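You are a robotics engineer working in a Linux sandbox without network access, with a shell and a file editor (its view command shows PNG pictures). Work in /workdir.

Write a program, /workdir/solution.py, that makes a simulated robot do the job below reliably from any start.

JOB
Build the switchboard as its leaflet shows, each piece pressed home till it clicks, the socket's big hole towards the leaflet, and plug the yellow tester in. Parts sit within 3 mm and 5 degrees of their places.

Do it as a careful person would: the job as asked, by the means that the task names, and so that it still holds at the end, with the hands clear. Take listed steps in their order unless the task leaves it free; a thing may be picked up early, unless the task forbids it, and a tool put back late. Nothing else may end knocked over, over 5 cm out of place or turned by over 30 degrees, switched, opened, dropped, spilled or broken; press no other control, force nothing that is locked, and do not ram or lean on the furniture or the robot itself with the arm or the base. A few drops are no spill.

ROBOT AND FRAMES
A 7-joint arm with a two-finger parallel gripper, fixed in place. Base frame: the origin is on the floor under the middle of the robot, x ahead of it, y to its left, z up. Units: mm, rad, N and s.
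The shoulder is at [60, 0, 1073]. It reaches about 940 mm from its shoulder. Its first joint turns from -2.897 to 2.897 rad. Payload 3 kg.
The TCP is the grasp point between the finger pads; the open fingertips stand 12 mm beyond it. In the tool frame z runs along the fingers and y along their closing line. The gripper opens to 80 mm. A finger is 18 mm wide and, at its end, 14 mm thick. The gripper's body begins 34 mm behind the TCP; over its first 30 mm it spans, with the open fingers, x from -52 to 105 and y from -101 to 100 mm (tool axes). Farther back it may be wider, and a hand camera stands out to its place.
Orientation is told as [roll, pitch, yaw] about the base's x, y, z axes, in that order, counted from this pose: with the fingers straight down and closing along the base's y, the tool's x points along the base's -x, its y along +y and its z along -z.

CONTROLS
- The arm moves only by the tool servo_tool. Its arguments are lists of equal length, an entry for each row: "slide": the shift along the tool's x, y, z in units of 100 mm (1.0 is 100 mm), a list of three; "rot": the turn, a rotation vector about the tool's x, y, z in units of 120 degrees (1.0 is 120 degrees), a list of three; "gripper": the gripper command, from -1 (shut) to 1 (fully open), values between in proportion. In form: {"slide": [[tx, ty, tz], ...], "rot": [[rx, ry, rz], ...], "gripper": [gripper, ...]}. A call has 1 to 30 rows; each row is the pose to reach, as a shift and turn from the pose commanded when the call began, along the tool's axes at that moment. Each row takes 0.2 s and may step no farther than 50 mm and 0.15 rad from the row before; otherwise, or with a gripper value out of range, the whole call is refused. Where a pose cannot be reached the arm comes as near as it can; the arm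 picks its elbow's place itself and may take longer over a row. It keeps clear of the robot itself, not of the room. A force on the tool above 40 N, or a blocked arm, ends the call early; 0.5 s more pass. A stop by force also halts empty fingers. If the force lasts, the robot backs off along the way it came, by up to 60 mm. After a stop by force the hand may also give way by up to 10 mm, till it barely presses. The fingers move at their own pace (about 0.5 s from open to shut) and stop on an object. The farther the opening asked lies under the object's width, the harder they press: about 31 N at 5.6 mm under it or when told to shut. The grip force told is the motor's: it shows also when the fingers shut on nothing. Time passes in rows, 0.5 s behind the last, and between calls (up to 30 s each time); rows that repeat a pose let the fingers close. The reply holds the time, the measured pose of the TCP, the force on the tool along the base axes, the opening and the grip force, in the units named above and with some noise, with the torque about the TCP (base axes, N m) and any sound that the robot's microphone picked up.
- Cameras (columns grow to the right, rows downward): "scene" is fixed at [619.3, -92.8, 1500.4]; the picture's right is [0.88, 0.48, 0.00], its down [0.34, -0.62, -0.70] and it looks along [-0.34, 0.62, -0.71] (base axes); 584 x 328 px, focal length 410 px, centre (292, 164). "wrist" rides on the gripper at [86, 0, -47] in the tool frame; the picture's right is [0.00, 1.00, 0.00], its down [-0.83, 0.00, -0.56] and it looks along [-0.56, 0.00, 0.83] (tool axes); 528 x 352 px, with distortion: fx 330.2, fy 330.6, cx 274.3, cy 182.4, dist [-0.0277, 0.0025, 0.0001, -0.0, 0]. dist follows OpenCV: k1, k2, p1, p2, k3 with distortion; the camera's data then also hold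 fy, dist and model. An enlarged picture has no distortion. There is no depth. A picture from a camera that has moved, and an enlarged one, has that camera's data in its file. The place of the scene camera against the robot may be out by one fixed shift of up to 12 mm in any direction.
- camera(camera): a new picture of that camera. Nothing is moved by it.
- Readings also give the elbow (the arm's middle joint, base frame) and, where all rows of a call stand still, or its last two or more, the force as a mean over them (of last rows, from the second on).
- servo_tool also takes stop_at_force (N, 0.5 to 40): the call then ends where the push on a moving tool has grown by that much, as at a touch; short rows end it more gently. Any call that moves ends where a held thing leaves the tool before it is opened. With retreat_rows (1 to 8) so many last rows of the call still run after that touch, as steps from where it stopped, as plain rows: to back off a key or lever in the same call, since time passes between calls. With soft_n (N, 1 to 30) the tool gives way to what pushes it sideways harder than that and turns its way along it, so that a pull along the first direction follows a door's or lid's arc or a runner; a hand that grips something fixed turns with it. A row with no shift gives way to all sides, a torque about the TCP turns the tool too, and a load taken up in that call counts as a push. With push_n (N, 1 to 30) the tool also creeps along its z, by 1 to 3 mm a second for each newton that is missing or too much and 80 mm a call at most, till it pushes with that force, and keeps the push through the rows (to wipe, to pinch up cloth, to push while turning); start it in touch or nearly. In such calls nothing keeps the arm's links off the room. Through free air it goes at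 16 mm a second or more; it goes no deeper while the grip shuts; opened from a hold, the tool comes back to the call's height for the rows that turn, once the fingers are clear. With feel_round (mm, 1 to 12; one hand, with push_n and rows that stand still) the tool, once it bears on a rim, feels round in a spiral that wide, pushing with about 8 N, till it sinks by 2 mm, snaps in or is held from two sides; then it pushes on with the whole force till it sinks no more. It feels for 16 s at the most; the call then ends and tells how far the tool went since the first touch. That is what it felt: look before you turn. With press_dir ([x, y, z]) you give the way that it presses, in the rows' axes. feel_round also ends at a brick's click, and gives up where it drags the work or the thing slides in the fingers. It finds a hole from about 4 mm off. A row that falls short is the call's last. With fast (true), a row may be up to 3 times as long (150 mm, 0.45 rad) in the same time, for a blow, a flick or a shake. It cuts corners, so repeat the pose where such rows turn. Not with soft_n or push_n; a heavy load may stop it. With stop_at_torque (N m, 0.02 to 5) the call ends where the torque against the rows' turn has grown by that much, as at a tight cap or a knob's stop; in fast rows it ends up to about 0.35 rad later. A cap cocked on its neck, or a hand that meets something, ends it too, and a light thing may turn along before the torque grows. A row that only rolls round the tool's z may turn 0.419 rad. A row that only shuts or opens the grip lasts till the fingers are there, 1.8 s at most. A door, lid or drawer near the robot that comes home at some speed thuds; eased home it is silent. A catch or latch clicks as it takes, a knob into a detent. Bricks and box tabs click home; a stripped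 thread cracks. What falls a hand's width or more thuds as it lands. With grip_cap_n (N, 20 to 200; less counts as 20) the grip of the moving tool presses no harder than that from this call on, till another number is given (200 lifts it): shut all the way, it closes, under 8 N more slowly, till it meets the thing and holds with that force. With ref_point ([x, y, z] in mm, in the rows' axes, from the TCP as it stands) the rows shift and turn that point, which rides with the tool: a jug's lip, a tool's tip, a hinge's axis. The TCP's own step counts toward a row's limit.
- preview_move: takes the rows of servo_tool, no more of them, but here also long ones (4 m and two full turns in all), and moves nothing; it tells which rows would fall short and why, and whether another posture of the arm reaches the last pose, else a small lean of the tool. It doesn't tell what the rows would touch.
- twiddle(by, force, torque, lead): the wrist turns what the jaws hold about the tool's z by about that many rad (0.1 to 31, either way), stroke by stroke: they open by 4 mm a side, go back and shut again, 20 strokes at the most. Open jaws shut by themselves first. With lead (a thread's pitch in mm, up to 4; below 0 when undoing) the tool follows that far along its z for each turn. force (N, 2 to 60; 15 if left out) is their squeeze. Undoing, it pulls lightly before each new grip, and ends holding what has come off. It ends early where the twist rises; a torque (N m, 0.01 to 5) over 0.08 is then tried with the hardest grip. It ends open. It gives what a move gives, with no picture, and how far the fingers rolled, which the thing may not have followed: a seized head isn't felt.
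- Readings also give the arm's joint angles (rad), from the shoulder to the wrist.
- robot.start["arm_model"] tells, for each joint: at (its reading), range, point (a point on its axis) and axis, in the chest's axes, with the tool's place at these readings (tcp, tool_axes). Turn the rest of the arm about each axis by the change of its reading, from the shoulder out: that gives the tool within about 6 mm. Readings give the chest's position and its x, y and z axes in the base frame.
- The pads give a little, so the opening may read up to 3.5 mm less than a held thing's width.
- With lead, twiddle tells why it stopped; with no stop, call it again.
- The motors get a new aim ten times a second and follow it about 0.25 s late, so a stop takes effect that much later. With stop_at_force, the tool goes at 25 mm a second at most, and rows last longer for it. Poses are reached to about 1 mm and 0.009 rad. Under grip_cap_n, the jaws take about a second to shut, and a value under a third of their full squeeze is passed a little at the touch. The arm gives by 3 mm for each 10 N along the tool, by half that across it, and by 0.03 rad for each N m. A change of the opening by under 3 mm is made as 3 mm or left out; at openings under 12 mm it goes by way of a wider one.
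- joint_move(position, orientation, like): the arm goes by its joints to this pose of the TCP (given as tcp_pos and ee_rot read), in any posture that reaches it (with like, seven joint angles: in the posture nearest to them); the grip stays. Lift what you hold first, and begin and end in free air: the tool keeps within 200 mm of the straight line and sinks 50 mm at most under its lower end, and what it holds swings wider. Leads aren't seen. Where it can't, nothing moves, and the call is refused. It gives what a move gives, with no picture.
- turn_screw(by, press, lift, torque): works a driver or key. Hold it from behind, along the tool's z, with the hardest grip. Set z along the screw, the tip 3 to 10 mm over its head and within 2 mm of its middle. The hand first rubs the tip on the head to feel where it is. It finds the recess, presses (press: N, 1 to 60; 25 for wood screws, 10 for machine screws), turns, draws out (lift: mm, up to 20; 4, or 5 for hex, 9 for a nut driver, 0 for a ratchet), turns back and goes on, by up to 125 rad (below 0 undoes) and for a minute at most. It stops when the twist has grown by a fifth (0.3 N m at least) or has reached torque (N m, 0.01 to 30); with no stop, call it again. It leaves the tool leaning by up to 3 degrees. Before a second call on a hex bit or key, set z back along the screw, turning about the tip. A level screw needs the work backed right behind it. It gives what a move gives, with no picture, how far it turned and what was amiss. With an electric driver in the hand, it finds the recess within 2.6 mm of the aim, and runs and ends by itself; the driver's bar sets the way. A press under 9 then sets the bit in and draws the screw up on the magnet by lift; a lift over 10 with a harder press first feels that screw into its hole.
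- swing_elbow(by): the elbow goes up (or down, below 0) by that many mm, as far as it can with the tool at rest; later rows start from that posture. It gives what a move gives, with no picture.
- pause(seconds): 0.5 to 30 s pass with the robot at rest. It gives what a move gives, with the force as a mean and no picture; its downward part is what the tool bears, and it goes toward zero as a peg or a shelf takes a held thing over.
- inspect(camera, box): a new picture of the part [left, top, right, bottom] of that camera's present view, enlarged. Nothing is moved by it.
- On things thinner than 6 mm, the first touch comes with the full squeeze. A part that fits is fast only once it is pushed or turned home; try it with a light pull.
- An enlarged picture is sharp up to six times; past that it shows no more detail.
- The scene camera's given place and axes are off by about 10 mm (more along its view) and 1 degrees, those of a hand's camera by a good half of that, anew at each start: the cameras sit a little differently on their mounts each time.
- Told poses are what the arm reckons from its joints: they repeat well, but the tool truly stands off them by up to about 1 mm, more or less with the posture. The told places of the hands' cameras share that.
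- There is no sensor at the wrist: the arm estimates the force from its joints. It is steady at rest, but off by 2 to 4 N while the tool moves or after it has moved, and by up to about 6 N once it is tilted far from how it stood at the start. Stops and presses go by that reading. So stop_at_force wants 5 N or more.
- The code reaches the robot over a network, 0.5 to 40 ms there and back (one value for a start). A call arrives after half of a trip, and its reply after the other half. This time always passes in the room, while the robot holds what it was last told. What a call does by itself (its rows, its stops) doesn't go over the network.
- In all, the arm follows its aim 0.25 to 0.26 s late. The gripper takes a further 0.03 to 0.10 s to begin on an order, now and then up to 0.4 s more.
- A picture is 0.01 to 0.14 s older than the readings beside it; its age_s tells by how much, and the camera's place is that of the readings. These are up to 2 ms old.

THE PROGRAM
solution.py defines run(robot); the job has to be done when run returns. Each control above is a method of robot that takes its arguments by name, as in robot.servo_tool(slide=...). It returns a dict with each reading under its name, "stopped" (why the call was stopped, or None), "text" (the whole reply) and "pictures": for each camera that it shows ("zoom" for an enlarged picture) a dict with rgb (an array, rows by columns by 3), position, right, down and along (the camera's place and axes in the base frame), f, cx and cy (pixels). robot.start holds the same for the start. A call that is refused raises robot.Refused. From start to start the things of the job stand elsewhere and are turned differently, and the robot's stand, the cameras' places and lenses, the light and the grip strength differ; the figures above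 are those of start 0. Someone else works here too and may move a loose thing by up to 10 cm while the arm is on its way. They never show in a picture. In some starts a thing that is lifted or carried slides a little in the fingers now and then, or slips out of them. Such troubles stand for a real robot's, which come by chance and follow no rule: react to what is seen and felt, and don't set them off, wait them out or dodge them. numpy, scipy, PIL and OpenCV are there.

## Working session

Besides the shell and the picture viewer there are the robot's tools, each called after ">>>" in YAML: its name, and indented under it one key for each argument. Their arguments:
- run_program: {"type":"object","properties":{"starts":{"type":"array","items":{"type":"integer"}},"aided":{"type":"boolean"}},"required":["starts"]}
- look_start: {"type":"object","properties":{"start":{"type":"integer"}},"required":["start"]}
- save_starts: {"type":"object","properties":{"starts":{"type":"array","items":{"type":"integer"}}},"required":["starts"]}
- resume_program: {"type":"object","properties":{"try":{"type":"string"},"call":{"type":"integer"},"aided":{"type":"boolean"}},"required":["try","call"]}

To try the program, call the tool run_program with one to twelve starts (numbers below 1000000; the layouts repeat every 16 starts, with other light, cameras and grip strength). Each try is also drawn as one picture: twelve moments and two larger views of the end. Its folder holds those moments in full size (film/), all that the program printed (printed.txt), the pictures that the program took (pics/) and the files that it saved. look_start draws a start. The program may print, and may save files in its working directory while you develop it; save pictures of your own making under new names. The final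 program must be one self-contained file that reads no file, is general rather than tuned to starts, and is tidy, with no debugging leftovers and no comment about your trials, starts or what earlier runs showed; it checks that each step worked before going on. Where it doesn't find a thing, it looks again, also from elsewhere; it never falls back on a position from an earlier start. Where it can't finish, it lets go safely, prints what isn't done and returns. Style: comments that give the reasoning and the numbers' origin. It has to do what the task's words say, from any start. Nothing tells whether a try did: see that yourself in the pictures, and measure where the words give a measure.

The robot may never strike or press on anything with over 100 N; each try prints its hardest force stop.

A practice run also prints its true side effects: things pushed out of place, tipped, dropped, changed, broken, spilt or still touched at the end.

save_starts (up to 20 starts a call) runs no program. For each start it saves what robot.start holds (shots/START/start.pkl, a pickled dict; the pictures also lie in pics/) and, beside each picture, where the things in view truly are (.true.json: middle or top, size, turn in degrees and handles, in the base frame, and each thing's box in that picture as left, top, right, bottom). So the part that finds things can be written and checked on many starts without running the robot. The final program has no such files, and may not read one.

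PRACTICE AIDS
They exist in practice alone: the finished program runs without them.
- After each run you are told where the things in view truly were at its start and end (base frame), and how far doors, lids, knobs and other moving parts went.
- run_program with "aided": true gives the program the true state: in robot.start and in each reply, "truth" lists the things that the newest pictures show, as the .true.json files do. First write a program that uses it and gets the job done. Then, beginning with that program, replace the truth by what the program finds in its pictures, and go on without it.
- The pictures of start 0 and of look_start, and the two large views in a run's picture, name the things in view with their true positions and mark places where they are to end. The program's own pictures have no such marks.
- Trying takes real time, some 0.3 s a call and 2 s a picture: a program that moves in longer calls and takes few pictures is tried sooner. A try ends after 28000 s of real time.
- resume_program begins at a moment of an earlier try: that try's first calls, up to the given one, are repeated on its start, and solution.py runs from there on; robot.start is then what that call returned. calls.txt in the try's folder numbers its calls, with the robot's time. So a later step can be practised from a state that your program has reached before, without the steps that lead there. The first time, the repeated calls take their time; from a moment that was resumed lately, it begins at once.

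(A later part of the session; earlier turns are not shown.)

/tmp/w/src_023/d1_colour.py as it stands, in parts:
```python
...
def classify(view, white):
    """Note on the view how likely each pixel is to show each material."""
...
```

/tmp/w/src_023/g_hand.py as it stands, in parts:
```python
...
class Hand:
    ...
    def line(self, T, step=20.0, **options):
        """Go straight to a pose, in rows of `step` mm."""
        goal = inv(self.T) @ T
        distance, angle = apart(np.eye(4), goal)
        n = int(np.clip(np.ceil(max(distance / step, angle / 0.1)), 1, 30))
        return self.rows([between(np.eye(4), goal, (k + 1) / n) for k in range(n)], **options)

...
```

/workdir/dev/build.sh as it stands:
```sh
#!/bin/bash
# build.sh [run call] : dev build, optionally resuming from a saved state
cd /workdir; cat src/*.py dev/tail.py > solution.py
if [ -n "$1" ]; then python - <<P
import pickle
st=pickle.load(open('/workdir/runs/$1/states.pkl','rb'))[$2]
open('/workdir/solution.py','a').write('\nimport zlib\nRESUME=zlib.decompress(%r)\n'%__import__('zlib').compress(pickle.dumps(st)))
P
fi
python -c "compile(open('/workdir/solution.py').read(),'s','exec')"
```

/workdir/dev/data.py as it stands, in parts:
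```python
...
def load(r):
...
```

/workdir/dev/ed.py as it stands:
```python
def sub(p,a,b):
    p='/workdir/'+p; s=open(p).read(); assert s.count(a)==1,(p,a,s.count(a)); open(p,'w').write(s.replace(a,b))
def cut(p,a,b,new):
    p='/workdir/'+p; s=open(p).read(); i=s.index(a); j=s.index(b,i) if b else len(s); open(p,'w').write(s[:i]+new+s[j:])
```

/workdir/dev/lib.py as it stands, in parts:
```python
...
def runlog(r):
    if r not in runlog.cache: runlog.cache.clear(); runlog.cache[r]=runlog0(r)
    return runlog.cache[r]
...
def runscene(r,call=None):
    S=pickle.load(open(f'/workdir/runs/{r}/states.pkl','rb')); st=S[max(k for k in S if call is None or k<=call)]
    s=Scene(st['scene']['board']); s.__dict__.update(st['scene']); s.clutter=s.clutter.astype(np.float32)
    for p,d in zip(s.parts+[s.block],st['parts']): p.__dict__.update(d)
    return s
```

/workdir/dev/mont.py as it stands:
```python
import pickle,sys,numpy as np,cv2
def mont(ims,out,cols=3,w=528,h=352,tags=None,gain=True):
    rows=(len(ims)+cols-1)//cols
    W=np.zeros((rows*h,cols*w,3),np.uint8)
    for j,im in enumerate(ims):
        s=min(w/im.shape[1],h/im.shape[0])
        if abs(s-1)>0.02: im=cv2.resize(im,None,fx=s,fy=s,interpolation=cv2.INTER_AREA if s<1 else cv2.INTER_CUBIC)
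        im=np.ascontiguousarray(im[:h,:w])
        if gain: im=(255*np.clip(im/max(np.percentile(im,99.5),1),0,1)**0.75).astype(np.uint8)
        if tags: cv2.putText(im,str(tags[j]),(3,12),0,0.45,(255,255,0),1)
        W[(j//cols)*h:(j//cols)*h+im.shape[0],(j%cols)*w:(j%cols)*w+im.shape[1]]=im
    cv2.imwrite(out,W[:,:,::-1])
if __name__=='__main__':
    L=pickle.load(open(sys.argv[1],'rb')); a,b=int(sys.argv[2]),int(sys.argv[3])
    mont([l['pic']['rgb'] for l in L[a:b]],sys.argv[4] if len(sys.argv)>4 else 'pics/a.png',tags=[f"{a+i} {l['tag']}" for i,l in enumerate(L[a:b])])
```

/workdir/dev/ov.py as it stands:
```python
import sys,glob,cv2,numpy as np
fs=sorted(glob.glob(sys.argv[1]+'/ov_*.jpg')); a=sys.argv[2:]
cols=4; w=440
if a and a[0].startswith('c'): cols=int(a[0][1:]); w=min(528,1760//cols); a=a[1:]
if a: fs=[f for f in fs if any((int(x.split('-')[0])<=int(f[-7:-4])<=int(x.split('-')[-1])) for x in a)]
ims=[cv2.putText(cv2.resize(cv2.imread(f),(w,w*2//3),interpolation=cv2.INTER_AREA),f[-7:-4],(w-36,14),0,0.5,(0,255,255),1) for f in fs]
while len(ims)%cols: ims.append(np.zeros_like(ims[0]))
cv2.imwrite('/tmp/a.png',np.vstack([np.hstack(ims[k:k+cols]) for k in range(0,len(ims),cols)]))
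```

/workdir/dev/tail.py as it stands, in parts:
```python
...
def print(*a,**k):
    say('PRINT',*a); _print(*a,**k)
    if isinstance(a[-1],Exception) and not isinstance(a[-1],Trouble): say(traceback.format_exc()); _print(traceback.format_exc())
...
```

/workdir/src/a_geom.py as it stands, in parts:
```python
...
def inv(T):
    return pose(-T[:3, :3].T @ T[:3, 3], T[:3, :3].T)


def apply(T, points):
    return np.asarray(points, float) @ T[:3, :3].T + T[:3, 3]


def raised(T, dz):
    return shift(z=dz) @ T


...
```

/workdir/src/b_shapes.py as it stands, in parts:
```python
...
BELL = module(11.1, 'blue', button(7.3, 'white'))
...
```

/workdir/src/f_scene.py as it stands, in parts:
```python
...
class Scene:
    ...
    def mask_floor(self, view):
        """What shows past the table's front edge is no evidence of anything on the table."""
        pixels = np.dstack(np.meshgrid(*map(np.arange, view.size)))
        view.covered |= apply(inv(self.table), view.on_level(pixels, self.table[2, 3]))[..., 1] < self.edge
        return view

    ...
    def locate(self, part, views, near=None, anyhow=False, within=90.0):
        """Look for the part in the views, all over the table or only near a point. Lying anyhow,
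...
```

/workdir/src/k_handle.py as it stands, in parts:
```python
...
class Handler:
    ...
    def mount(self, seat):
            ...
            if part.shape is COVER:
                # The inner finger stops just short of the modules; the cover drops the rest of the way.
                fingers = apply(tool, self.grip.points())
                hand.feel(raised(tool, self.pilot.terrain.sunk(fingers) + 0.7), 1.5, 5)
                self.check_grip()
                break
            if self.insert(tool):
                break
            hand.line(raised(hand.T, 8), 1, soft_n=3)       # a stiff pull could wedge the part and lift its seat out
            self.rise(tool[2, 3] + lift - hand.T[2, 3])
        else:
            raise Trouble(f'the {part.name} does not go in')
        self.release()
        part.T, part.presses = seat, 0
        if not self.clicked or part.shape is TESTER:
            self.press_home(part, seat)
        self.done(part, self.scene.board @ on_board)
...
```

```bash
cd /workdir && dev/e <<'EOF'
from ed import *
sub('src/k_handle.py',"hand.line(raised(hand.T, 8), 1, soft_n=3)       # a stiff","hand.line(raised(hand.T, 16), 1, soft_n=3)      # a stiff")
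EOF
cd dev && (python t_plan.py 0 1 2 3 4 5 6 7 > /tmp/w/a.txt 2>&1 &) ; python t_plan.py 24 25 26 27 28 29 30 31 2>&1 | cut -c1-200 | tail -30; sleep 20; cut -c1-200 /tmp/w/a.txt | tail -30; cd .. && dev/build.sh
```

```text
24: bel:U-26/4 gri:M-14/5 fir:U-14/6 sec:U-26/5 cir:L14/4 cir:U-20/3 pil:Lz0/5 pil:U-14/2 pow:Lz20/7 pow:U-14/2 cov:M7/5 tes:Lz-7/4 tes:M46/5  13
25: fir:Lz0/6 fir:U-14/3 bel:L7/5 bel:U-14/3 cir:U-14/2 pil:Lz0/4 pil:U-14/2 pow:U-14/2 cov:M-7/5 tes:Lz0/4 tes:M46/5  8
26: bel:Lz30/10 fir:U-14/3 sec:U-14/3 bel:U-20/3 cir:U-20/3 pil:U-26/5 pow:U40/4 tes:L-26/4 soc:U20/6 cov:M7/5 tes:M46/5  22
27: tes:L-7/4 fir:U-7/7 sec:L40/6 sec:U-14/2 bel:U-14/3 cir:U-14/2 pil:U-14/2 pow:U-14/2 cov:M7/5 tes:Lz0/2 tes:M50/5  15
28: pow:PUSH[35. 20.] fir:U-14/7 sec:U-20/3 bel:L7/3 bel:U-14/2 cir:U-14/2 pil:U-14/2 pow:U-30/6 soc:U7/3 cov:M7/5  21
29: bel:L-7/4 fir:U-14/2 sec:U14/4 bel:U-14/3 cir:U-14/3 pil:L-7/2 pil:U-14/2 pow:U-14/2 cov:M7/5  8
30: fir:Lz14/6 fir:U-14/2 soc:U0/4 bel:Lz0/8 bel:U-14/4 cir:U-20/2 pil:U-20/3 pow:L0/3 pow:U-20/3 cov:M0/5 tes:M50/5  16
31: soc:U-14/6 fir:U-26/7 sec:U40/4 bel:U-30/4 cir:L7/2 cir:U-14/2 pil:Lz-20/6 pil:U-14/2 pow:U-14/6 cov:M7/5 tes:Lz-7/3 tes:M46/6  20
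0: tes:L-7/5 fir:U14/5 sec:L7/3 sec:U-20/3 bel:U14/5 cir:L0/1 cir:U-14/2 pil:U-14/3 pow:U-14/2 soc:U7/4 cov:M7/5 tes:Lz-26/3 tes:Lz-7/3 tes:M50/5  15
1: soc:DRAG[ 0. 40.] fir:U-26/5 sec:L0/1 sec:U-14/2 bel:L14/5 bel:U-14/3 cir:U-14/4 pil:DRAG[ -0. -65.] pil:U-14/3 pow:U40/3 cov:M-7/5 tes:Lz-26/5 tes:Lz7/4 tes:M50/5  21
2: bel:L7/7 tes:Lz7/7 fir:L7/5 fir:U40/6 sec:U-14/6 bel:U-26/5 cir:U-14/2 pil:U-14/2 pow:U-20/3 cov:M7/5 tes:Lz-26/4 tes:Lz-7/3 tes:M50/5  30
3: cir:L20/6 fir:U-14/5 sec:U-14/2 bel:L0/6 bel:U46/4 cir:U-14/2 pil:U-14/2 pow:U-14/2 cov:M7/5 tes:M40/6  10
4: fir:L14/5 fir:U-14/2 sec:L20/3 sec:U-20/4 bel:Lz-20/6 bel:U40/3 cir:U-14/2 pil:U-14/2 pow:U-14/2 soc:U-7/3 cov:M0/5  17
5: bel:Lz-26/10 fir:U-20/3 sec:U-14/3 bel:U-14/2 cir:U-14/2 pil:U-14/2 pow:U-14/2 tes:L-20/6 soc:U14/5 cov:M7/5 tes:Lz-26/3 tes:M46/5  27
6: bel:DRAG[17. 10.] fir:U14/4 sec:U40/3 bel:U14/4 cir:Lz0/5 cir:U-14/4 pil:U-14/3 pow:U-14/2 cov:M0/5  23
```

>>> run_program:
  starts: [62,63,64,65,66,67]

```text
start 62: the program ran to its end; ended at 862 s after 632 calls; force stops 0; side effects: none; picture: runs/027_start62/film.png
truly, at the start (base frame, mm): module grid middle [593.0, 418.0, 737.0], turned 4.0 degrees; light switch middle [587.0, 129.0, 731.0], turned 116.0 degrees; light switch middle [759.0, 378.0, 737.0], turned -90.0 degrees; bell button middle [752.0, 241.0, 731.0], turned -67.0 degrees; circuit breaker middle [443.0, 175.0, 731.0], turned 161.0 degrees; pilot lamp module middle [567.0, 241.0, 731.0], turned 31.0 degrees; power switch middle [816.0, 240.0, 731.0], turned -7.0 degrees; three-pin module middle [781.0, 172.0, 735.0], turned 176.0 degrees; cover plate middle [662.0, -56.0, 729.0], turned 2.0 degrees; socket tester middle [503.0, 92.0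, 741.0], turned -19.0 degrees; plate rest middle [670.0, -25.0, 723.0], turned -90.0 degrees; pin block middle [785.0, 105.0, 731.0], turned -90.0 degrees; valve body middle [611.0, -220.0, 740.0], turned -90.0 degrees; diaphragm middle [715.0, -185.0, 728.0], turned -90.0 degrees
truly, at the end (base frame, mm): module grid middle [670.0, 195.0, 773.0], turned -90.0 degrees; light switch middle [670.0, 275.0, 772.0], turned -90.0 degrees; light switch middle [670.0, 252.0, 773.0], turned -90.0 degrees; bell button middle [670.0, 229.0, 771.0], turned -90.0 degrees; circuit breaker middle [670.0, 206.0, 771.0], turned -90.0 degrees; pilot lamp module middle [671.0, 183.0, 771.0], turned 90.0 degrees; power switch middle [671.0, 161.0, 772.0], turned 90.0 degrees; three-pin module middle [670.0, 126.0, 770.0], turned -90.0 degrees; cover plate middle [670.0, 195.0, 777.0], turned 90.0 degrees; socket tester middle [670.0, 126.0, 789.0], turned -90.0 degrees; pin block middle [785.0, 105.0, 731.0], turned -90.0 degrees; switchboard leaflet middle [941.0, 190.0, 853.0], turned -90.0 degrees; plate rest middle [670.0, -26.0, 723.0], turned -90.0 degrees; plate rest middle [593.0, 418.0, 727.0], turned -86.0 degrees; diaphragm middle [715.0, -185.0, 728.0], turned -90.0 degrees; plunger guide middle [785.0, -185.0, 746.0], turned -90.0 degrees
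The switchboard is built.

start 63: the program ran to its end; ended at 1198 s after 803 calls; force stops 0; side effects: none; picture: runs/027_start63/film.png
truly, at the start (base frame, mm): module grid middle [237.0, 722.0, 737.0], turned 54.0 degrees; light switch middle [291.0, 509.0, 731.0], turned -140.0 degrees; light switch middle [424.0, 764.0, 731.0], turned 114.0 degrees; bell button middle [243.0, 576.0, 731.0], turned 122.0 degrees; circuit breaker middle [127.0, 582.0, 731.0], turned 29.0 degrees; pilot lamp module middle [328.0, 574.0, 731.0], turned -29.0 degrees; power switch middle [398.0, 471.0, 731.0], turned -39.0 degrees; three-pin module middle [499.0, 674.0, 735.0], turned -28.0 degrees; cover plate middle [587.0, 424.0, 729.0], turned -137.0 degrees; socket tester middle [366.0, 375.0, 741.0], turned 11.0 degrees; plate rest middle [237.0, 722.0, 727.0], turned -36.0 degrees
truly, at the end (base frame, mm): module grid middle [407.0, 612.0, 773.0], turned -45.0 degrees; light switch middle [366.0, 652.0, 772.0], turned 135.0 degrees; light switch middle [350.0, 668.0, 772.0], turned 135.0 degrees; bell button middle [383.0, 636.0, 771.0], turned 135.0 degrees; circuit breaker middle [399.0, 620.0, 772.0], turned 135.0 degrees; pilot lamp module middle [415.0, 603.0, 771.0], turned 135.0 degrees; power switch middle [431.0, 588.0, 772.0], turned 135.0 degrees; three-pin module middle [455.0, 563.0, 770.0], turned -45.0 degrees; cover plate middle [407.0, 612.0, 777.0], turned -45.0 degrees; socket tester middle [455.0, 563.0, 789.0], turned -45.0 degrees; pin block middle [552.0, 629.0, 731.0], turned -45.0 degrees; switchboard leaflet middle [602.0, 800.0, 853.0], turned -45.0 degrees; plate rest middle [561.0, 458.0, 723.0], turned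 -45.0 degrees; plate rest middle [237.0, 722.0, 727.0], turned -36.0 degrees; diaphragm middle [707.0, 375.0, 728.0], turned -45.0 degrees; plunger guide middle [757.0, 424.0, 746.0], turned -45.0 degrees
Looking again: the second light switch is caught, or has slipped
Looking again: the circuit breaker met something on its way to the table
The switchboard is built.

start 64: the program ran to its end; ended at 1083 s after 754 calls; force stops 0; side effects: none; picture: runs/027_start64/film.png
truly, at the start (base frame, mm): module grid middle [240.0, 776.0, 737.0], turned 44.0 degrees; light switch middle [609.0, 365.0, 731.0], turned 125.0 degrees; light switch middle [377.0, 769.0, 737.0], turned -32.0 degrees; bell button middle [432.0, 743.0, 737.0], turned -51.0 degrees; circuit breaker middle [169.0, 609.0, 731.0], turned -83.0 degrees; pilot lamp module middle [318.0, 596.0, 731.0], turned 54.0 degrees; power switch middle [282.0, 469.0, 731.0], turned -153.0 degrees; three-pin module middle [492.0, 678.0, 735.0], turned 142.0 degrees; cover plate middle [553.0, 458.0, 732.0], turned -140.0 degrees; socket tester middle [524.0, 590.0, 743.0], turned -130.0 degrees; plate rest middle [573.0, 481.0, 723.0], turned -49.0 degrees
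truly, at the end (base frame, mm): module grid middle [407.0, 612.0, 773.0], turned -45.0 degrees; light switch middle [366.0, 652.0, 772.0], turned 135.0 degrees; light switch middle [350.0, 668.0, 773.0], turned -45.0 degrees; bell button middle [383.0, 636.0, 772.0], turned -45.0 degrees; circuit breaker middle [399.0, 620.0, 771.0], turned 135.0 degrees; pilot lamp module middle [415.0, 604.0, 771.0], turned 135.0 degrees; power switch middle [431.0, 587.0, 772.0], turned -45.0 degrees; three-pin module middle [455.0, 563.0, 770.0], turned -45.0 degrees; cover plate middle [407.0, 612.0, 777.0], turned 135.0 degrees; socket tester middle [455.0, 563.0, 789.0], turned -45.0 degrees; pin block middle [547.0, 628.0, 731.0], turned -43.0 degrees; switchboard leaflet middle [584.0, 806.0, 853.0], turned -45.0 degrees; plate rest middle [573.0, 481.0, 723.0], turned -49.0 degrees; plate rest middle [240.0, 776.0, 727.0], turned -46.0 degrees; diaphragm middle [707.0, 375.0, 728.0], turned -45.0 degrees; plunger guide middle [757.0, 424.0, 746.0], turned -45.0 degrees
Looking again: a move was stopped: stopped in row 2: the held thing left the tool; the commanded pose is now the measured one
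The switchboard is built.

start 65: the program ran to its end; ended at 1144 s after 783 calls; force stops 0; side effects: none; picture: runs/027_start65/film.png
truly, at the start (base frame, mm): module grid middle [673.0, 321.0, 737.0], turned 4.0 degrees; light switch middle [468.0, 31.0, 731.0], turned 9.0 degrees; light switch middle [501.0, 274.0, 731.0], turned -126.0 degrees; bell button middle [589.0, 170.0, 731.0], turned 141.0 degrees; circuit breaker middle [422.0, 88.0, 731.0], turned -88.0 degrees; pilot lamp module middle [575.0, 63.0, 731.0], turned 83.0 degrees; power switch middle [497.0, 113.0, 731.0], turned 140.0 degrees; three-pin module middle [750.0, 105.0, 735.0], turned -168.0 degrees; cover plate middle [637.0, -171.0, 729.0], turned -178.0 degrees; socket tester middle [586.0, 16.0, 741.0], turned 155.0 degrees; plate rest middle [670.0, -125.0, 723.0], turned -90.0 degrees; pin block middle [785.0, 5.0, 731.0], turned -90.0 degrees; valve body middle [611.0, -320.0, 740.0], turned -90.0 degrees; diaphragm middle [715.0, -285.0, 728.0], turned -90.0 degrees
truly, at the end (base frame, mm): module grid middle [670.0, 95.0, 773.0], turned -90.0 degrees; light switch middle [670.0, 175.0, 772.0], turned -90.0 degrees; light switch middle [670.0, 152.0, 772.0], turned -90.0 degrees; bell button middle [670.0, 129.0, 771.0], turned 90.0 degrees; circuit breaker middle [670.0, 106.0, 771.0], turned -90.0 degrees; pilot lamp module middle [670.0, 83.0, 771.0], turned -90.0 degrees; power switch middle [670.0, 61.0, 772.0], turned -90.0 degrees; three-pin module middle [670.0, 26.0, 770.0], turned -90.0 degrees; cover plate middle [670.0, 95.0, 777.0], turned -90.0 degrees; socket tester middle [670.0, 26.0, 789.0], turned -90.0 degrees; pin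 block middle [785.0, 5.0, 731.0], turned -90.0 degrees; switchboard leaflet middle [935.0, 104.0, 853.0], turned -90.0 degrees; plate rest middle [670.0, -123.0, 723.0], turned -90.0 degrees; plate rest middle [673.0, 321.0, 727.0], turned -86.0 degrees; plunger guide middle [785.0, -285.0, 746.0], turned -90.0 degrees; diaphragm middle [715.0, -285.0, 728.0], turned -90.0 degrees
The switchboard is built.

start 66: the program ran to its end; ended at 1070 s after 729 calls; force stops 0; side effects: none; picture: runs/027_start66/film.png
truly, at the start (base frame, mm): module grid middle [725.0, 350.0, 737.0], turned -4.0 degrees; light switch middle [442.0, 181.0, 731.0], turned -85.0 degrees; light switch middle [614.0, 148.0, 731.0], turned -157.0 degrees; bell button middle [798.0, 214.0, 731.0], turned -25.0 degrees; circuit breaker middle [523.0, 265.0, 731.0], turned -85.0 degrees; pilot lamp module middle [540.0, 163.0, 731.0], turned 5.0 degrees; power switch middle [525.0, 42.0, 731.0], turned -39.0 degrees; three-pin module middle [837.0, 128.0, 735.0], turned -85.0 degrees; cover plate middle [573.0, -58.0, 730.0], turned -5.0 degrees; socket tester middle [799.0, 86.0, 741.0], turned -168.0 degrees
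truly, at the end (base frame, mm): module grid middle [720.0, 145.0, 773.0], turned -90.0 degrees; light switch middle [720.0, 202.0, 772.0], turned -90.0 degrees; light switch middle [720.0, 225.0, 772.0], turned -90.0 degrees; bell button middle [720.0, 179.0, 771.0], turned -90.0 degrees; circuit breaker middle [720.0, 156.0, 771.0], turned 90.0 degrees; pilot lamp module middle [721.0, 133.0, 771.0], turned -90.0 degrees; power switch middle [720.0, 111.0, 773.0], turned 90.0 degrees; three-pin module middle [720.0, 76.0, 770.0], turned -90.0 degrees; cover plate middle [720.0, 145.0, 777.0], turned -90.0 degrees; socket tester middle [720.0, 76.0, 789.0], turned -90.0 degrees; pin block middle [837.0, 55.0, 731.0], turned -93.0 degrees; switchboard leaflet middle [986.0, 71.0, 853.0], turned -93.0 degrees; plate rest middle [725.0, 350.0, 727.0], turned -94.0 degrees; plate rest middle [720.0, -75.0, 723.0], turned -90.0 degrees
The switchboard is built.

start 67: the program ran to its end; ended at 1216 s after 780 calls; force stops 0; side effects: none; picture: runs/027_start67/film.png
truly, at the start (base frame, mm): module grid middle [778.0, -203.0, 737.0], turned -46.0 degrees; light switch middle [423.0, -331.0, 731.0], turned 57.0 degrees; light switch middle [576.0, -276.0, 731.0], turned -146.0 degrees; bell button middle [736.0, -383.0, 731.0], turned 134.0 degrees; circuit breaker middle [793.0, -408.0, 731.0], turned -63.0 degrees; pilot lamp module middle [487.0, -385.0, 731.0], turned -38.0 degrees; power switch middle [508.0, -194.0, 731.0], turned 67.0 degrees; three-pin module middle [715.0, -458.0, 735.0], turned -155.0 degrees; cover plate middle [402.0, -490.0, 729.0], turned -48.0 degrees; socket tester middle [641.0, -558.0, 742.0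], turned 143.0 degrees; plate rest middle [778.0, -203.0, 727.0], turned -136.0 degrees
truly, at the end (base frame, mm): module grid middle [647.0, -371.0, 773.0], turned -135.0 degrees; light switch middle [687.0, -331.0, 772.0], turned 45.0 degrees; light switch middle [703.0, -315.0, 772.0], turned -135.0 degrees; bell button middle [671.0, -347.0, 771.0], turned -135.0 degrees; circuit breaker middle [655.0, -363.0, 771.0], turned 45.0 degrees; pilot lamp module middle [639.0, -379.0, 771.0], turned 46.0 degrees; power switch middle [623.0, -396.0, 772.0], turned -135.0 degrees; three-pin module middle [599.0, -420.0, 770.0], turned -135.0 degrees; cover plate middle [647.0, -371.0, 777.0], turned -135.0 degrees; socket tester middle [599.0, -420.0, 789.0], turned -135.0 degrees; pin block middle [666.0, -514.0, 731.0], turned -133.0 degrees; switchboard leaflet middle [842.0, -571.0, 853.0], turned -136.0 degrees; plate rest middle [491.0, -527.0, 723.0], turned -135.0 degrees; plate rest middle [778.0, -203.0, 727.0], turned -136.0 degrees; diaphragm middle [410.0, -672.0, 728.0], turned -135.0 degrees
Looking again: a move was stopped: the held thing left the tool; the commanded pose is now the measured one
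Looking again: the fingers missed the bell button
The switchboard is built.
```

```bash
cd /workdir; for s in 63 64 67; do echo == $s; grep -B7 -A9 "PRINT Looking" runs/027_start$s/verbose.txt | grep -v "\-\-\- state" | cut -c1-150; done; grep -h "SHOVE\|LASTLOOK\|peak\|pop" runs/027*/verbose.txt
```

```text
== 63
175 p22  press [] [ 0.5  0.8 -4.2] z 26.3 clicks 2
176 p22 PICK second light switch [  -9. -155.   10.] tilt 84 y w45 l40 d10 o59
181 p23  confirm 0.8mm 0.8d sup 0.72 share 0.87 
188 p23  STOPPED stopped in row 6: the held thing left the tool; the commanded pose is now the measured one
188 p23  feel short [ 0.2  0.4 -5.8] STOP
188 p23  w 35.1
188 p23 PRINT Looking again: the second light switch is caught, or has slipped
188 p23 BACKOUT
222 p32  examine tester [ 139. -197.   22.] tilt 90 1.1mm 1.6d
233 p35  examine second light switch [ -14. -142.   10.] tilt 86 0.7mm 1.6d
244 p38  examine circuit breaker [-177. -219.   11.] tilt 85 6.7mm 14.3d
244 p38 MAP missing []
244 p38 PICK second light switch [ -14. -142.   10.] tilt 86 y w45 l0 d19 o59
247 p39  confirm 0.5mm 0.9d sup 0.60 share 0.85 
254 p39  w 44.5
--
379 p48 PICK circuit breaker [-177. -219.   11.] tilt 85 y w45 l7 d19 o59
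384 p49  confirm 0.4mm 1.8d sup 0.75 share 0.67 
391 p49  w 44.3
391 p49 LAY [-175. -201.   10.]
394 p50  inhand [-0.4  0.  -0.3] [-0.  -0.1  0.2] sup 0.67
398 p50  feel short [-0.2 -0.3 14. ] STOP
398 p50 PRINT Looking again: the circuit breaker met something on its way to the table
398 p50 BACKOUT
402 p50  feel short [-0.1 -0.1 14.1] STOP
438 p59  examine tester [ 139. -197.   21.] tilt 90 0.9mm 1.3d
438 p59 MAP missing []
438 p59 PICK circuit breaker [  14. -214.   10.] tilt 87 y w45 l-14 d19 o59
442 p60  confirm 1.2mm 0.5d sup 0.78 share 0.68 
449 p60  w 44.5
449 p60 LAY [  14. -212.    2.]
== 64
75 p13  feel short [-0.6 -0.3  4.5] STOP
77 p13 PICK grid [-234.   -2.   16.] tilt 0 x w48 l-7 d5 o52
82 p14  confirm 0.9mm 0.3d sup 0.88 share 0.89 
89 p14  w 46.9
89 p14 MOUNT
90 p14  STOPPED stopped in row 2: the held thing left the tool; the commanded pose is now the measured one
90 p14 PRINT Looking again: a move was stopped: stopped in row 2: the held thing left the tool; the commanded pose is now the measured one
90 p14 BACKOUT
124 p23  examine tester [ 121. -212.   22.] tilt 90 0.6mm 2.3d
124 p23 MAP missing []
124 p23 PICK grid [-234.   -1.   17.] tilt 0 x w48 l0 d5 o52
129 p24  confirm 0.9mm 0.4d sup 0.87 share 0.87 
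136 p24  w 46.9
136 p24 MOUNT
144 p25  inhand [0.4 0.  0.2] [-0.2 -0.4  0.3] sup 0.81 [0.9 0.1 0.3] 0.64
== 67
75 p13  inhand [-0.1 -0.  -0.3] [ 0.1 -0.3 -0.1] sup 0.57
81 p13 PICK grid [-212.  -27.   17.] tilt 0 x w48 l0 d5 o52
87 p14  confirm 0.8mm 0.2d sup 0.92 share 0.77 
94 p14  w 46.9
94 p14 MOUNT
96 p14  STOPPED the held thing left the tool; the commanded pose is now the measured one
96 p14 PRINT Looking again: a move was stopped: the held thing left the tool; the commanded pose is now the measured one
96 p14 BACKOUT
127 p23  examine grid [-107.  -14.   53.] tilt 0 0.5mm 0.3d
147 p26  examine tester [136. 128.  22.] tilt 28 0.6mm 1.4d
158 p29  examine bell button [418. -79.  27.] tilt 10 16.0mm 179.9d
158 p29 MAP missing []
158 p29 PICK grid [-107.  -14.   53.] tilt 0 x w48 l0 d5 o52
166 p30  confirm 0.3mm 0.1d sup 0.88 share 0.74 
173 p30  w 46.9
--
302 p39 PRESS second light switch
309 p39  HEARD  snap
310 p39  press [] [ 0.4 -0.1 -2.8] z 26.8 clicks 3
311 p39 PICK bell button [418. -79.  27.] tilt 10 x w22 l0 d16 o29
315 p40  confirm 4.2mm 0.6d sup 0.38 share 0.52 
323 p40  w 29.1
323 p40 PRINT Looking again: the fingers missed the bell button
323 p40 BACKOUT
364 p49  examine tester [137. 128.  22.] tilt 28 0.5mm 1.2d
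364 p49 MAP missing []
364 p49 PICK socket [ 13. 109.  15.] tilt 0 y w45 l-7 d13 o59
369 p50  confirm 0.8mm 0.7d sup 0.97 share 0.82 
376 p50  w 44.8
376 p50 LAY [  45. -155.    0.]
382 p51  inhand [ 0.9 -0.   6.9] [ 0.   0.4 -0.3] sup 0.94
632 p50 LASTLOOK 0.53
632 p50 peak MB 535 cpu 80
803 p87 LASTLOOK 0.49
803 p87 peak MB 538 cpu 185
754 p72 LASTLOOK 0.55
754 p72 peak MB 540 cpu 136
783 p65 LASTLOOK 0.56
783 p65 peak MB 529 cpu 123
729 p63 LASTLOOK 0.54
729 p63 peak MB 536 cpu 129
780 p76 LASTLOOK 0.53
780 p76 peak MB 531 cpu 202grep: warning: stray \ before -
grep: warning: stray \ before -
grep: warning: stray \ before -
grep: warning: stray \ before -
grep: warning: stray \ before -
grep: warning: stray \ before -
```

```bash
cd /workdir && for d in runs/027_*; do echo "== $d"; awk '/PICK tester/{p=$0; buf=""} /PICK/&&!/tester/{p=""} p&&/MOUNT/{print p; on=1} on&&/inhand|press|HEARD|feel short|PRINT/{print "    " $0} /--- state|BACKOUT/{on=0}' $d/verbose.txt | cut -c1-130; grep "examine tester" $d/verbose.txt | tail -1; done;  for d in runs/027_*; do echo -n "$(basename $d): "; awk '/PRESS/{n=$4; if(n=="first"||n=="second")n="sw"; c=""} /HEARD/{c="*"} n&&/press \[\]/{for(i=1;i<=NF;i++) if($i=="z") printf "%s%s=%s ",substr(n,1,3),c,$(i+1); n=""}' $d/verbose.txt; echo; done; grep -h -A7 "PICK cover" runs/027*/verbose.txt | grep -c . ; for d in runs/027_*; do grep -A12 "PICK cover" $d/verbose.txt | grep "inhand\|feel\|press" | cut -c1-110; echo; done
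```

```text
== runs/027_start62
585 p47 PICK tester [ 103. -167.   21.] tilt 90 x w43 l50 d14 o57
    608 p49  inhand [0.  0.  0.2] [-0.7 -0.  -0.8] sup 0.87 [-0.3  0.6  0.3] 0.72
    612 p49  feel short [ 0.4 -0.1  8. ] STOP
    613 p49  HEARD  snap
    614 p49  press ['soft_n'] [ 0.2 -0.1 -5.8] z 33.4 clicks 10
    626 p49  press [] [ 0.6  0.2 -1.1] z 55.1 clicks 10
53 p11  examine tester [ 103. -167.   21.] tilt 90 0.3mm 0.4d
== runs/027_start63
757 p84 PICK tester [ 128. -188.   22.] tilt 90 y w43 l50 d14 o57
    780 p86  inhand [-0.4 -0.  -0. ] [ 1.4 -0.   1.7] sup 0.75 [-0.  -0.3  0.1] 0.51
    784 p86  feel short [ 0.8 -0.4 10.3] STOP
    785 p86  HEARD  snap
    786 p86  press ['soft_n'] [ 0.1  0.  -8.9] z 32.0 clicks 10
    797 p86  press [] [ 0.4  0.4 -0.2] z 55.1 clicks 10
757 p84  examine tester [ 128. -188.   22.] tilt 90 7.7mm 21.0d
== runs/027_start64
704 p69 PICK tester [  98. -183.   22.] tilt 89 y w43 l50 d14 o57
    731 p71  inhand [-0.3  0.   0.3] [ 0.6 -0.   0.8] sup 0.87 [ 0.3 -0.3  0.2] 0.63
    735 p71  feel short [ 0.6 -0.   9.6] STOP
    736 p71  HEARD  snap
    737 p71  press ['soft_n'] [ 0.2 -0.1 -8.4] z 33.1 clicks 10
    748 p71  press [] [ 0.3  0.3 -0.2] z 55.0 clicks 10
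704 p69  examine tester [  98. -183.   22.] tilt 89 6.2mm 18.8d
== runs/027_start65
740 p62 PICK tester [ 170. -163.   22.] tilt 90 y w43 l46 d14 o57
    760 p64  inhand [-0.3 -0.   0. ] [-0.4  0.2 -0.5] sup 0.91 [-0.4 -0.  -0.1] 0.59
    764 p64  feel short [ 0.4 -0.7 12.3] STOP
    765 p64  HEARD  snap
    766 p64  press ['soft_n'] [ -0.2   0.1 -11.3] z 32.4 clicks 10
    775 p64  feel short [0.6 0.  1.6] STOP
    777 p64  press [] [ 0.6 -0.1 -0.1] z 55.1 clicks 10
740 p62  examine tester [ 170. -163.   22.] tilt 90 8.8mm 24.6d
== runs/027_start66
683 p60 PICK tester [  69. -157.   22.] tilt 90 y w43 l46 d14 o57
    706 p62  inhand [0.1 0.  0. ] [0.4 0.2 0.2] sup 0.91 [ 0.1  0.6 -0.1] 0.58
    710 p62  feel short [ 0.4 -0.6  9.6] STOP
    711 p62  HEARD  snap
    712 p62  press ['soft_n'] [ 0.1  0.2 -8.4] z 32.1 clicks 10
    723 p62  press [] [ 0.7  0.2 -0.3] z 54.7 clicks 10
683 p60  examine tester [  69. -157.   22.] tilt 90 5.9mm 17.2d
== runs/027_start67
726 p73 PICK tester [137. 128.  22.] tilt 28 x w43 l40 d13 o57
    750 p75  inhand [-1.   0.   4.3] [ 1.4 -1.  -6. ] sup 0.77 [0.2 0.1 0.3] 0.67
    754 p75  feel short [-0.  -0.4 16.2] STOP
    756 p75  press ['feel_round'] [ 0.8 -0.3 -8.5] z 52.3 clicks 9
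    758 p75  press ['soft_n'] [ 0.8 -0.5 -4.9] z 47.4 clicks 9
    772 p75  HEARD  snap
    774 p75  press [] [-0.6  0.  -1.4] z 55.0 clicks 10
364 p49  examine tester [137. 128.  22.] tilt 28 0.5mm 1.2d
027_start62: sw*=26.8 bel*=26.8 cir*=26.6 pil*=26.9 pow*=26.7 soc*=27.1 cov*=25.1 tes=55.1 
027_start63: sw*=26.3 bel*=26.4 soc*=27.3 cov*=25.1 tes=55.1 
027_start64: cir*=26.4 pil*=26.5 soc*=27.1 cov*=25.2 tes=55.0 
027_start65: sw*=26.8 sw*=26.6 bel*=26.6 cir*=26.5 pil*=26.6 pow*=26.7 soc*=27.1 cov*=25.1 tes=55.1 
027_start66: sw*=26.6 sw*=26.5 bel*=26.4 cir*=26.4 pil*=26.3 cov*=24.8 tes=54.7 
027_start67: sw*=26.4 sw*=26.8 bel*=26.8 cir*=26.7 pow*=26.6 soc*=27.1 cov*=25.1 tes*=55.0 
53
570 p47  inhand [0.1 0.  0.4] [-1.7 -0.   0.1] sup 0.80 [ 0.2 -0.4  0.2] 0.60
584 p47  press [] [-0.1 -0.1 -1.4] z 25.1 clicks 9

702 p79  inhand [0.1 0.  0.4] [-0.1 -0.1 -0.3] sup 0.58 [-0.  -0.1  0.3] 0.52
716 p79  press [] [ 0.1  0.1 -1.3] z 25.1 clicks 9

622 p59  inhand [-0.1  0.   0.2] [-0.4 -0.   0.2] sup 0.76 [ 0.1 -0.2  0.4] 0.57
636 p59  press [] [ 0.2 -0.1 -1.3] z 25.2 clicks 9

628 p49  inhand [ 0.  -0.  -0.1] [-0.1  0.7  0.2] sup 0.78 [ 0.3  0.  -0.2] 0.69
638 p49  feel short [ 0.2 -0.3  8.1] STOP
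640 p49  press ['feel_round'] [-2.6 -0.2 -5.4] z 26.5 clicks 8
642 p49  press [] [ 0.3  0.5 -1.5] z 25.1 clicks 9

578 p47  inhand [ 0.  -0.   0.1] [-1.3 -0.2  0.1] sup 0.82 [ 0.6 -0.3 -0.3] 0.66
592 p47  press [] [ 0.   0.1 -1.4] z 24.8 clicks 9

711 p73  inhand [ 0.1  0.  -0.1] [0.7 0.2 0.2] sup 0.82 [-0.2 -0.  -0.1] 0.62
725 p73  press [] [-0.1 -0.3 -1.3] z 25.1 clicks 9
```

```bash
cd /workdir && sed -n 1,12p runs/027_start67/verbose.txt | cut -c1-150; grep -n "bell" runs/027_start67/verbose.txt | cut -c1-150; python dev/ov.py runs/027_start67 c3 12 13 29 40 && cp /tmp/a.png /tmp/b.png; python dev/ov.py runs/027_start63 c3 38 49 50; sed -n 125,208p src/f_scene.py
```

```text
35 p8  feel short [0.4 0.1 6.5] STOP
58 p11  examine tester [136. 129.  22.] tilt 28 0.4mm 1.0d
58 p11 MAP missing []
58 p11 --- state
58 p11 PICK circuit breaker [-77. 129.  10.] tilt 87 y w42 l30 d10 o56
62 p12  confirm 0.8mm 1.8d sup 0.71 share 0.79 
69 p12  w 40.8
69 p12 LAY [-125. -201.   10.]
75 p13  inhand [-0.1 -0.  -0.3] [ 0.1 -0.3 -0.1] sup 0.57
81 p13 --- state
81 p13 PICK grid [-212.  -27.   17.] tilt 0 x w48 l0 d5 o52
87 p14  confirm 0.8mm 0.2d sup 0.92 share 0.77 
20:158 p29  examine bell button [418. -79.  27.] tilt 10 16.0mm 179.9d
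70:311 p39 PICK bell button [418. -79.  27.] tilt 10 x w22 l0 d16 o29
73:323 p40 PRINT Looking again: the fingers missed the bell button
85:388 p51 PICK bell button [-54.  72.  10.] tilt 87 y w45 l0 d10 o59
92:414 p53 PICK bell button [-105. -125.   11.] tilt 86 y w45 l-14 d10 o59
99:438 p55 PICK bell button [ 108. -246.   18.] tilt 0 y w45 l0 d10 o59
108:468 p57 PRESS bell button
        return best if best and best.sound and self.possible(apply(best.T, shape.middle)) else None

    def possible(self, middle):
        """Whether a part can have its middle there: on the table, and not shut in under the grid."""
        x, y, z = apply(inv(self.board), middle)
        shut_in = self.parts[0].mounted and abs(x) < GRID.high[0] and abs(y) < GRID.high[1] and z < -6
        return y > self.edge + 10 and not shut_in

    def in_window(self, part, views):
        """A sighting of a module that was put or has fallen into a free window, or None. The box
        behind it is white too: a white plate gets a share of about 0, an empty window -0.3 and less."""
        if part.shape not in MODULES or not self.parts[0].mounted or (part.lost_at is None and not part.presses):
            return None
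        evidence, spread = self.evidence(views, [part]), (1, 1, 1.5, 0.04, 0.04, 0.04)
        windows = [self.board @ shift(x) @ part.seat for x in np.arange(0, 3.6 * PITCH - part.seat[0, 3], PITCH)]
        sightings = [Sighting(part.shape, T, evidence, spread, (2, 1)) for T in windows]
        least = -0.2 if part.shape in (SWITCH, SOCKET) else 0.35
        best = max((s for s in sightings if s.share > least and s.support > 0.25 and s.area > 800),
                   key=lambda s: s.share, default=None)
        return best and rightly_spun(part.shape, best, evidence, spread)

    def locate_all(self, views):
        """Place all loose parts; gives those that want a closer look.

        Most are where they were last seen, or lie flat. Big and strongly coloured parts come
        first: what they explain can't be taken for another.
        """
        loose = sorted((part for part in self.parts + [self.block] if not part.mounted),
                       key=lambda part: list(KEY_COLOURS).index(part.shape))
        for part in loose:
            last, part.T, part.examined = part.T, None, False
            if last is not None and part.shape is not TESTER:       # that one looks the same when it has rolled
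                evidence = self.evidence(views)
                sighting = rightly_spun(part.shape, Sighting(part.shape, last, evidence), evidence)
                sighting = sighting if sighting.sure else self.in_window(part, views)
                part.T = sighting and sighting.T
        doubtful = []
        for part in loose:
            if part.T is None:
                sighting = self.locate(part, views) if part.lost_at is None else None
                part.T = sighting and sighting.T
                if part is not self.block and (part.shape is TESTER or not (sighting and sighting.sure)):
                    doubtful.append(part)
        for part in doubtful:
            if part.shape is not TESTER or part.T is None:
                # What slips out of the fingers mostly stays within 20 cm.
                sighting = (part.lost_at is not None and self.locate(part, views, part.lost_at, True, 200)
                            or self.locate(part, views, anyhow=True))
                part.T = sighting and sighting.T
        if self.rest is None and self.parts[0].T is not None:
            self.rest = apply(inv(self.table), self.parts[0].middle)
        return [part for part in doubtful if part.T is not None]

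    def infer_block(self):
        """A tester that stands straight is in its block, and hides most of it."""
        tester, block = self.parts[-1], self.block
        if (not tester.mounted and tester.T is not None and tester.T[2, 2] > np.cos(deg(6))
                and (block.T is None or apart(block.T, tester.T)[0] < 35)):
            block.T = tester.T @ shift(z=-PIN_BLOCK.high[2])

    def find_clutter(self, views):
        """Heights for what is neither bare table nor a known thing; what no view shows stays as it was."""
        votes, hidden_by_known = [], False
        for view in views:
            known = cv2.dilate(np.uint8(labels(view, self.things()) != NOTHING), np.ones((5, 5)))
            known, valid = self._flat(view, known)
            hidden_by_known |= valid & (known > 0)
            # Near the brown cover and base, the table takes on their glow and looks like wood.
            groups = [('table',), ('wood', 'orange', 'brown'), ('white',), tuple(MATERIALS)]
            votes.append([cv2.blur(self._flat(view, sum(view.odds[LABEL[name]] for name in group))[0], (3, 3))
                          * (valid & (known == 0)) for group in groups])
        table, wood, white, seen = np.max(votes, axis=0)
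        # The tape across the table is white but flat.
        across = (Terrain.YS > -300) & (Terrain.YS < self.leaflet)
        tape = ndimage.binary_dilation((white[across] > 0.3).sum(0) > 0.5 * (seen[across] > 0.5).sum(0) + 30, iterations=3)
        bare = ((table > 0.45) | (tape & (white + table > 0.4)) | (self.past_leaflet() > -4)
                | ((seen < 0.5) & (hidden_by_known | (self.clutter < 0))))
        low = ndimage.binary_opening(~bare, np.ones((4, 4)))
        tall = low & np.where(seen < 0.5, self.clutter >= self.UNKNOWN, table + wood < 0.6)
        tall = ndimage.binary_opening(tall, np.ones((6, 6)))
        x, y = np.meshgrid(Terrain.XS, Terrain.YS)
        by_grid = np.hypot(x - self.rest[0], y - self.rest[1]) < 105 if self.rest is not None else True
        wooden = np.where(by_grid, REST_HEIGHT[GRID], REST_HEIGHT[COVER])
        return np.where(tall, self.UNKNOWN, np.where(low, wooden, Terrain.BARE)).astype(np.float32)
```

View /tmp/b.png

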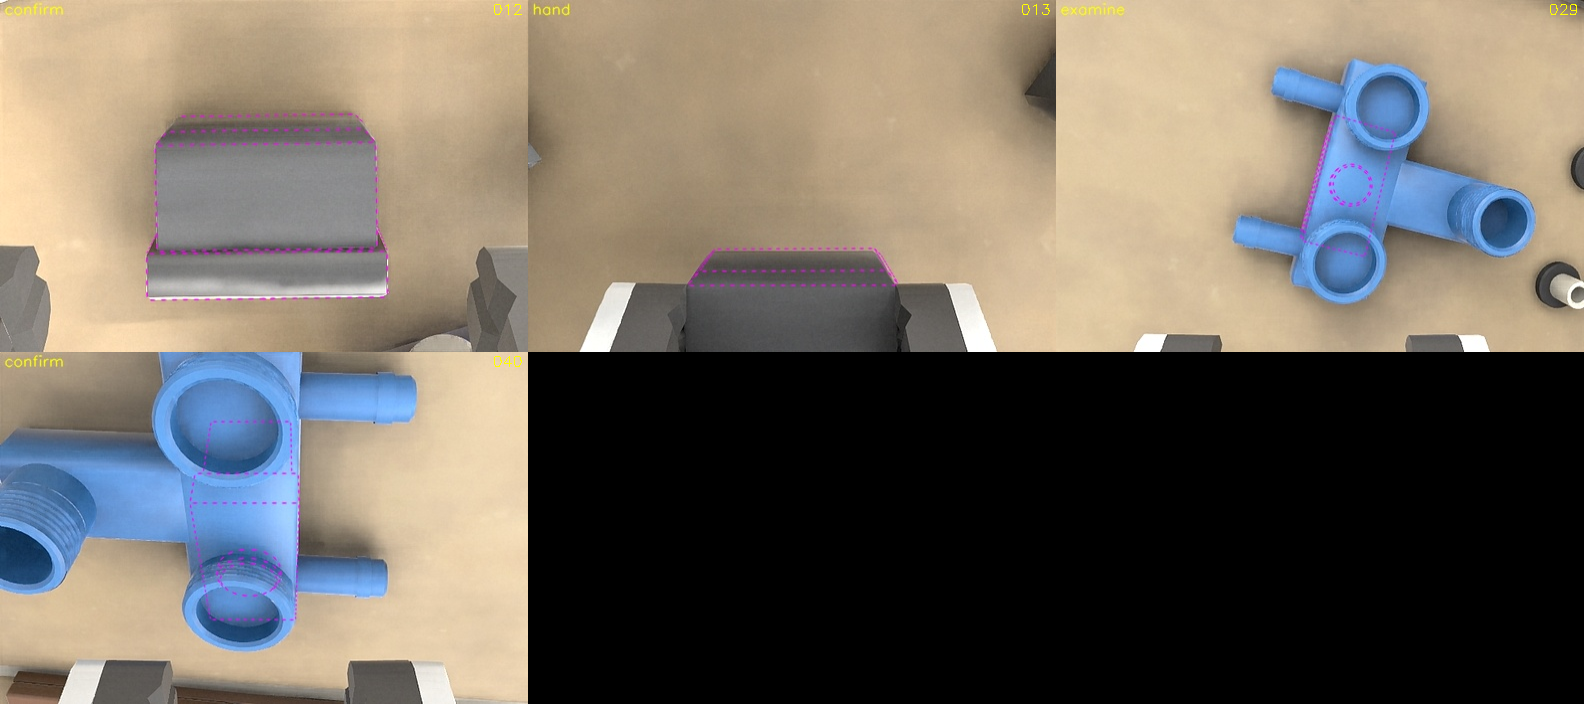

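View /tmp/a.png

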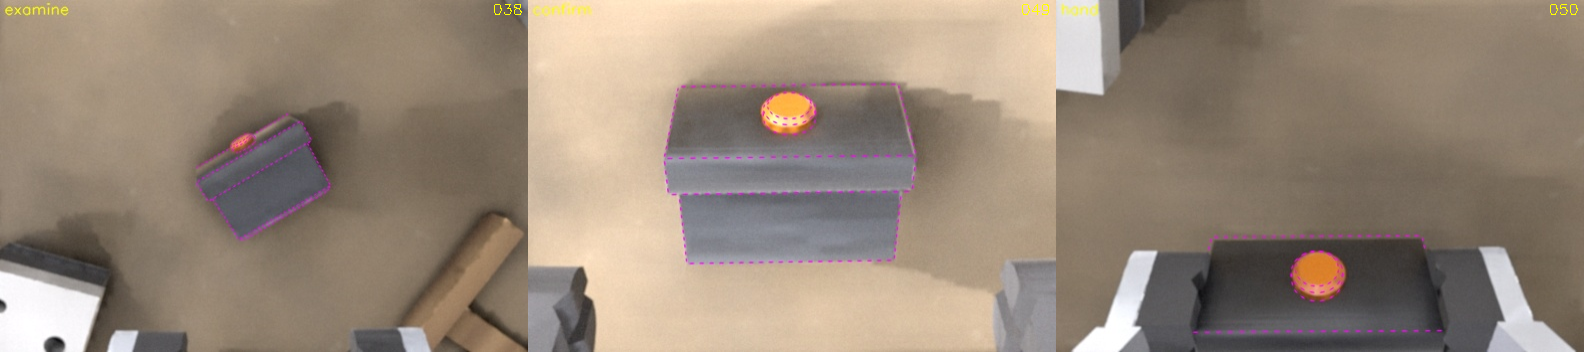

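```bash
cd /workdir && dev/e <<'EOF'
from lib import *
import re
V=runlog('027_start67'); S=runscene('027_start67',158)
bell=S.parts[3]; print(bell.name, apply(inv(S.table),bell.middle))
vs=[S.mask_floor(classify(v,S.white)) for v in V[15:21]]
cl=[S.mask_floor(classify(v,S.white)) for v in V[27:30]]
T0=bell.T; m=bell.middle
bell.T=None
for anyhow in (False,True):
    s=S.locate(bell,vs,anyhow=anyhow); print('survey',anyhow,s and (apply(inv(S.table)@s.T,BELL.middle).round(),round(s.support,2),round(s.share,2)))
s=S.locate(bell,vs+cl,m,True); print('close',s and (apply(inv(S.table)@s.T,BELL.middle).round(),round(s.support,2),round(s.share,2)))
# where do things start, and where is the tape?
import json
xs={}
for n in range(16):
    for f in glob.glob(f'/workdir/shots/{n+16}/pics/*scene*.true.json'):
        d=json.load(open(f)); 
        if n==0: print(str(d)[:600])
EOF
cat runs/02[1-7]*/verbose.txt | grep -h "PICK\|examine" | grep -v LOST | sed 's/.*\(PICK\|examine\) //' | awk -F'[][]' '{split($2,a," "); n=$1; if(a[1]+0>m[n]+0) m[n]=a[1]} END{for(k in m) print k,m[k]}'
```

```text
bell button [418.012 -78.559  27.386]
survey False (array([416., -85.,  17.]), np.float64(0.22), np.float64(0.55))
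survey True (array([415., -87.,  19.]), np.float64(0.24), np.float64(0.54))
close (array([418., -79.,  27.]), np.float64(0.32), np.float64(0.63))
{'time_s': 0.0, 'things': [{'name': 'module grid', 'centre': [240.0, 776.0, 737.0], 'size': [238.0, 84.0, 6.0], 'yaw': 44.0, 'tilt': 0, 'foot_top_z': [734.0, 740.0], 'box': [267, 111, 354, 144]}, {'name': 'light switch', 'centre': [609.0, 365.0, 731.0], 'size': [22.0, 45.0, 35.0], 'yaw': 125.0, 'tilt': 86, 'foot_top_z': [719.0, 743.0], 'box': [385, 276, 413, 299]}, {'name': 'light switch', 'centre': [377.0, 769.0, 737.0], 'size': [22.0, 45.0, 35.0], 'yaw': -32.0, 'tilt': 0, 'foot_top_z': [720.0, 755.0], 'box': [346, 131, 364, 149]}, {'name': 'bell button', 'centre': [432.0, 743.0, 737.0], 'siz
power switch  109.
socket  136.
pilot lamp  157.
second light switch  319.
cover  300.
circuit breaker  80.
grid  
bell button  418.
first light switch  198.
tester  246.
```

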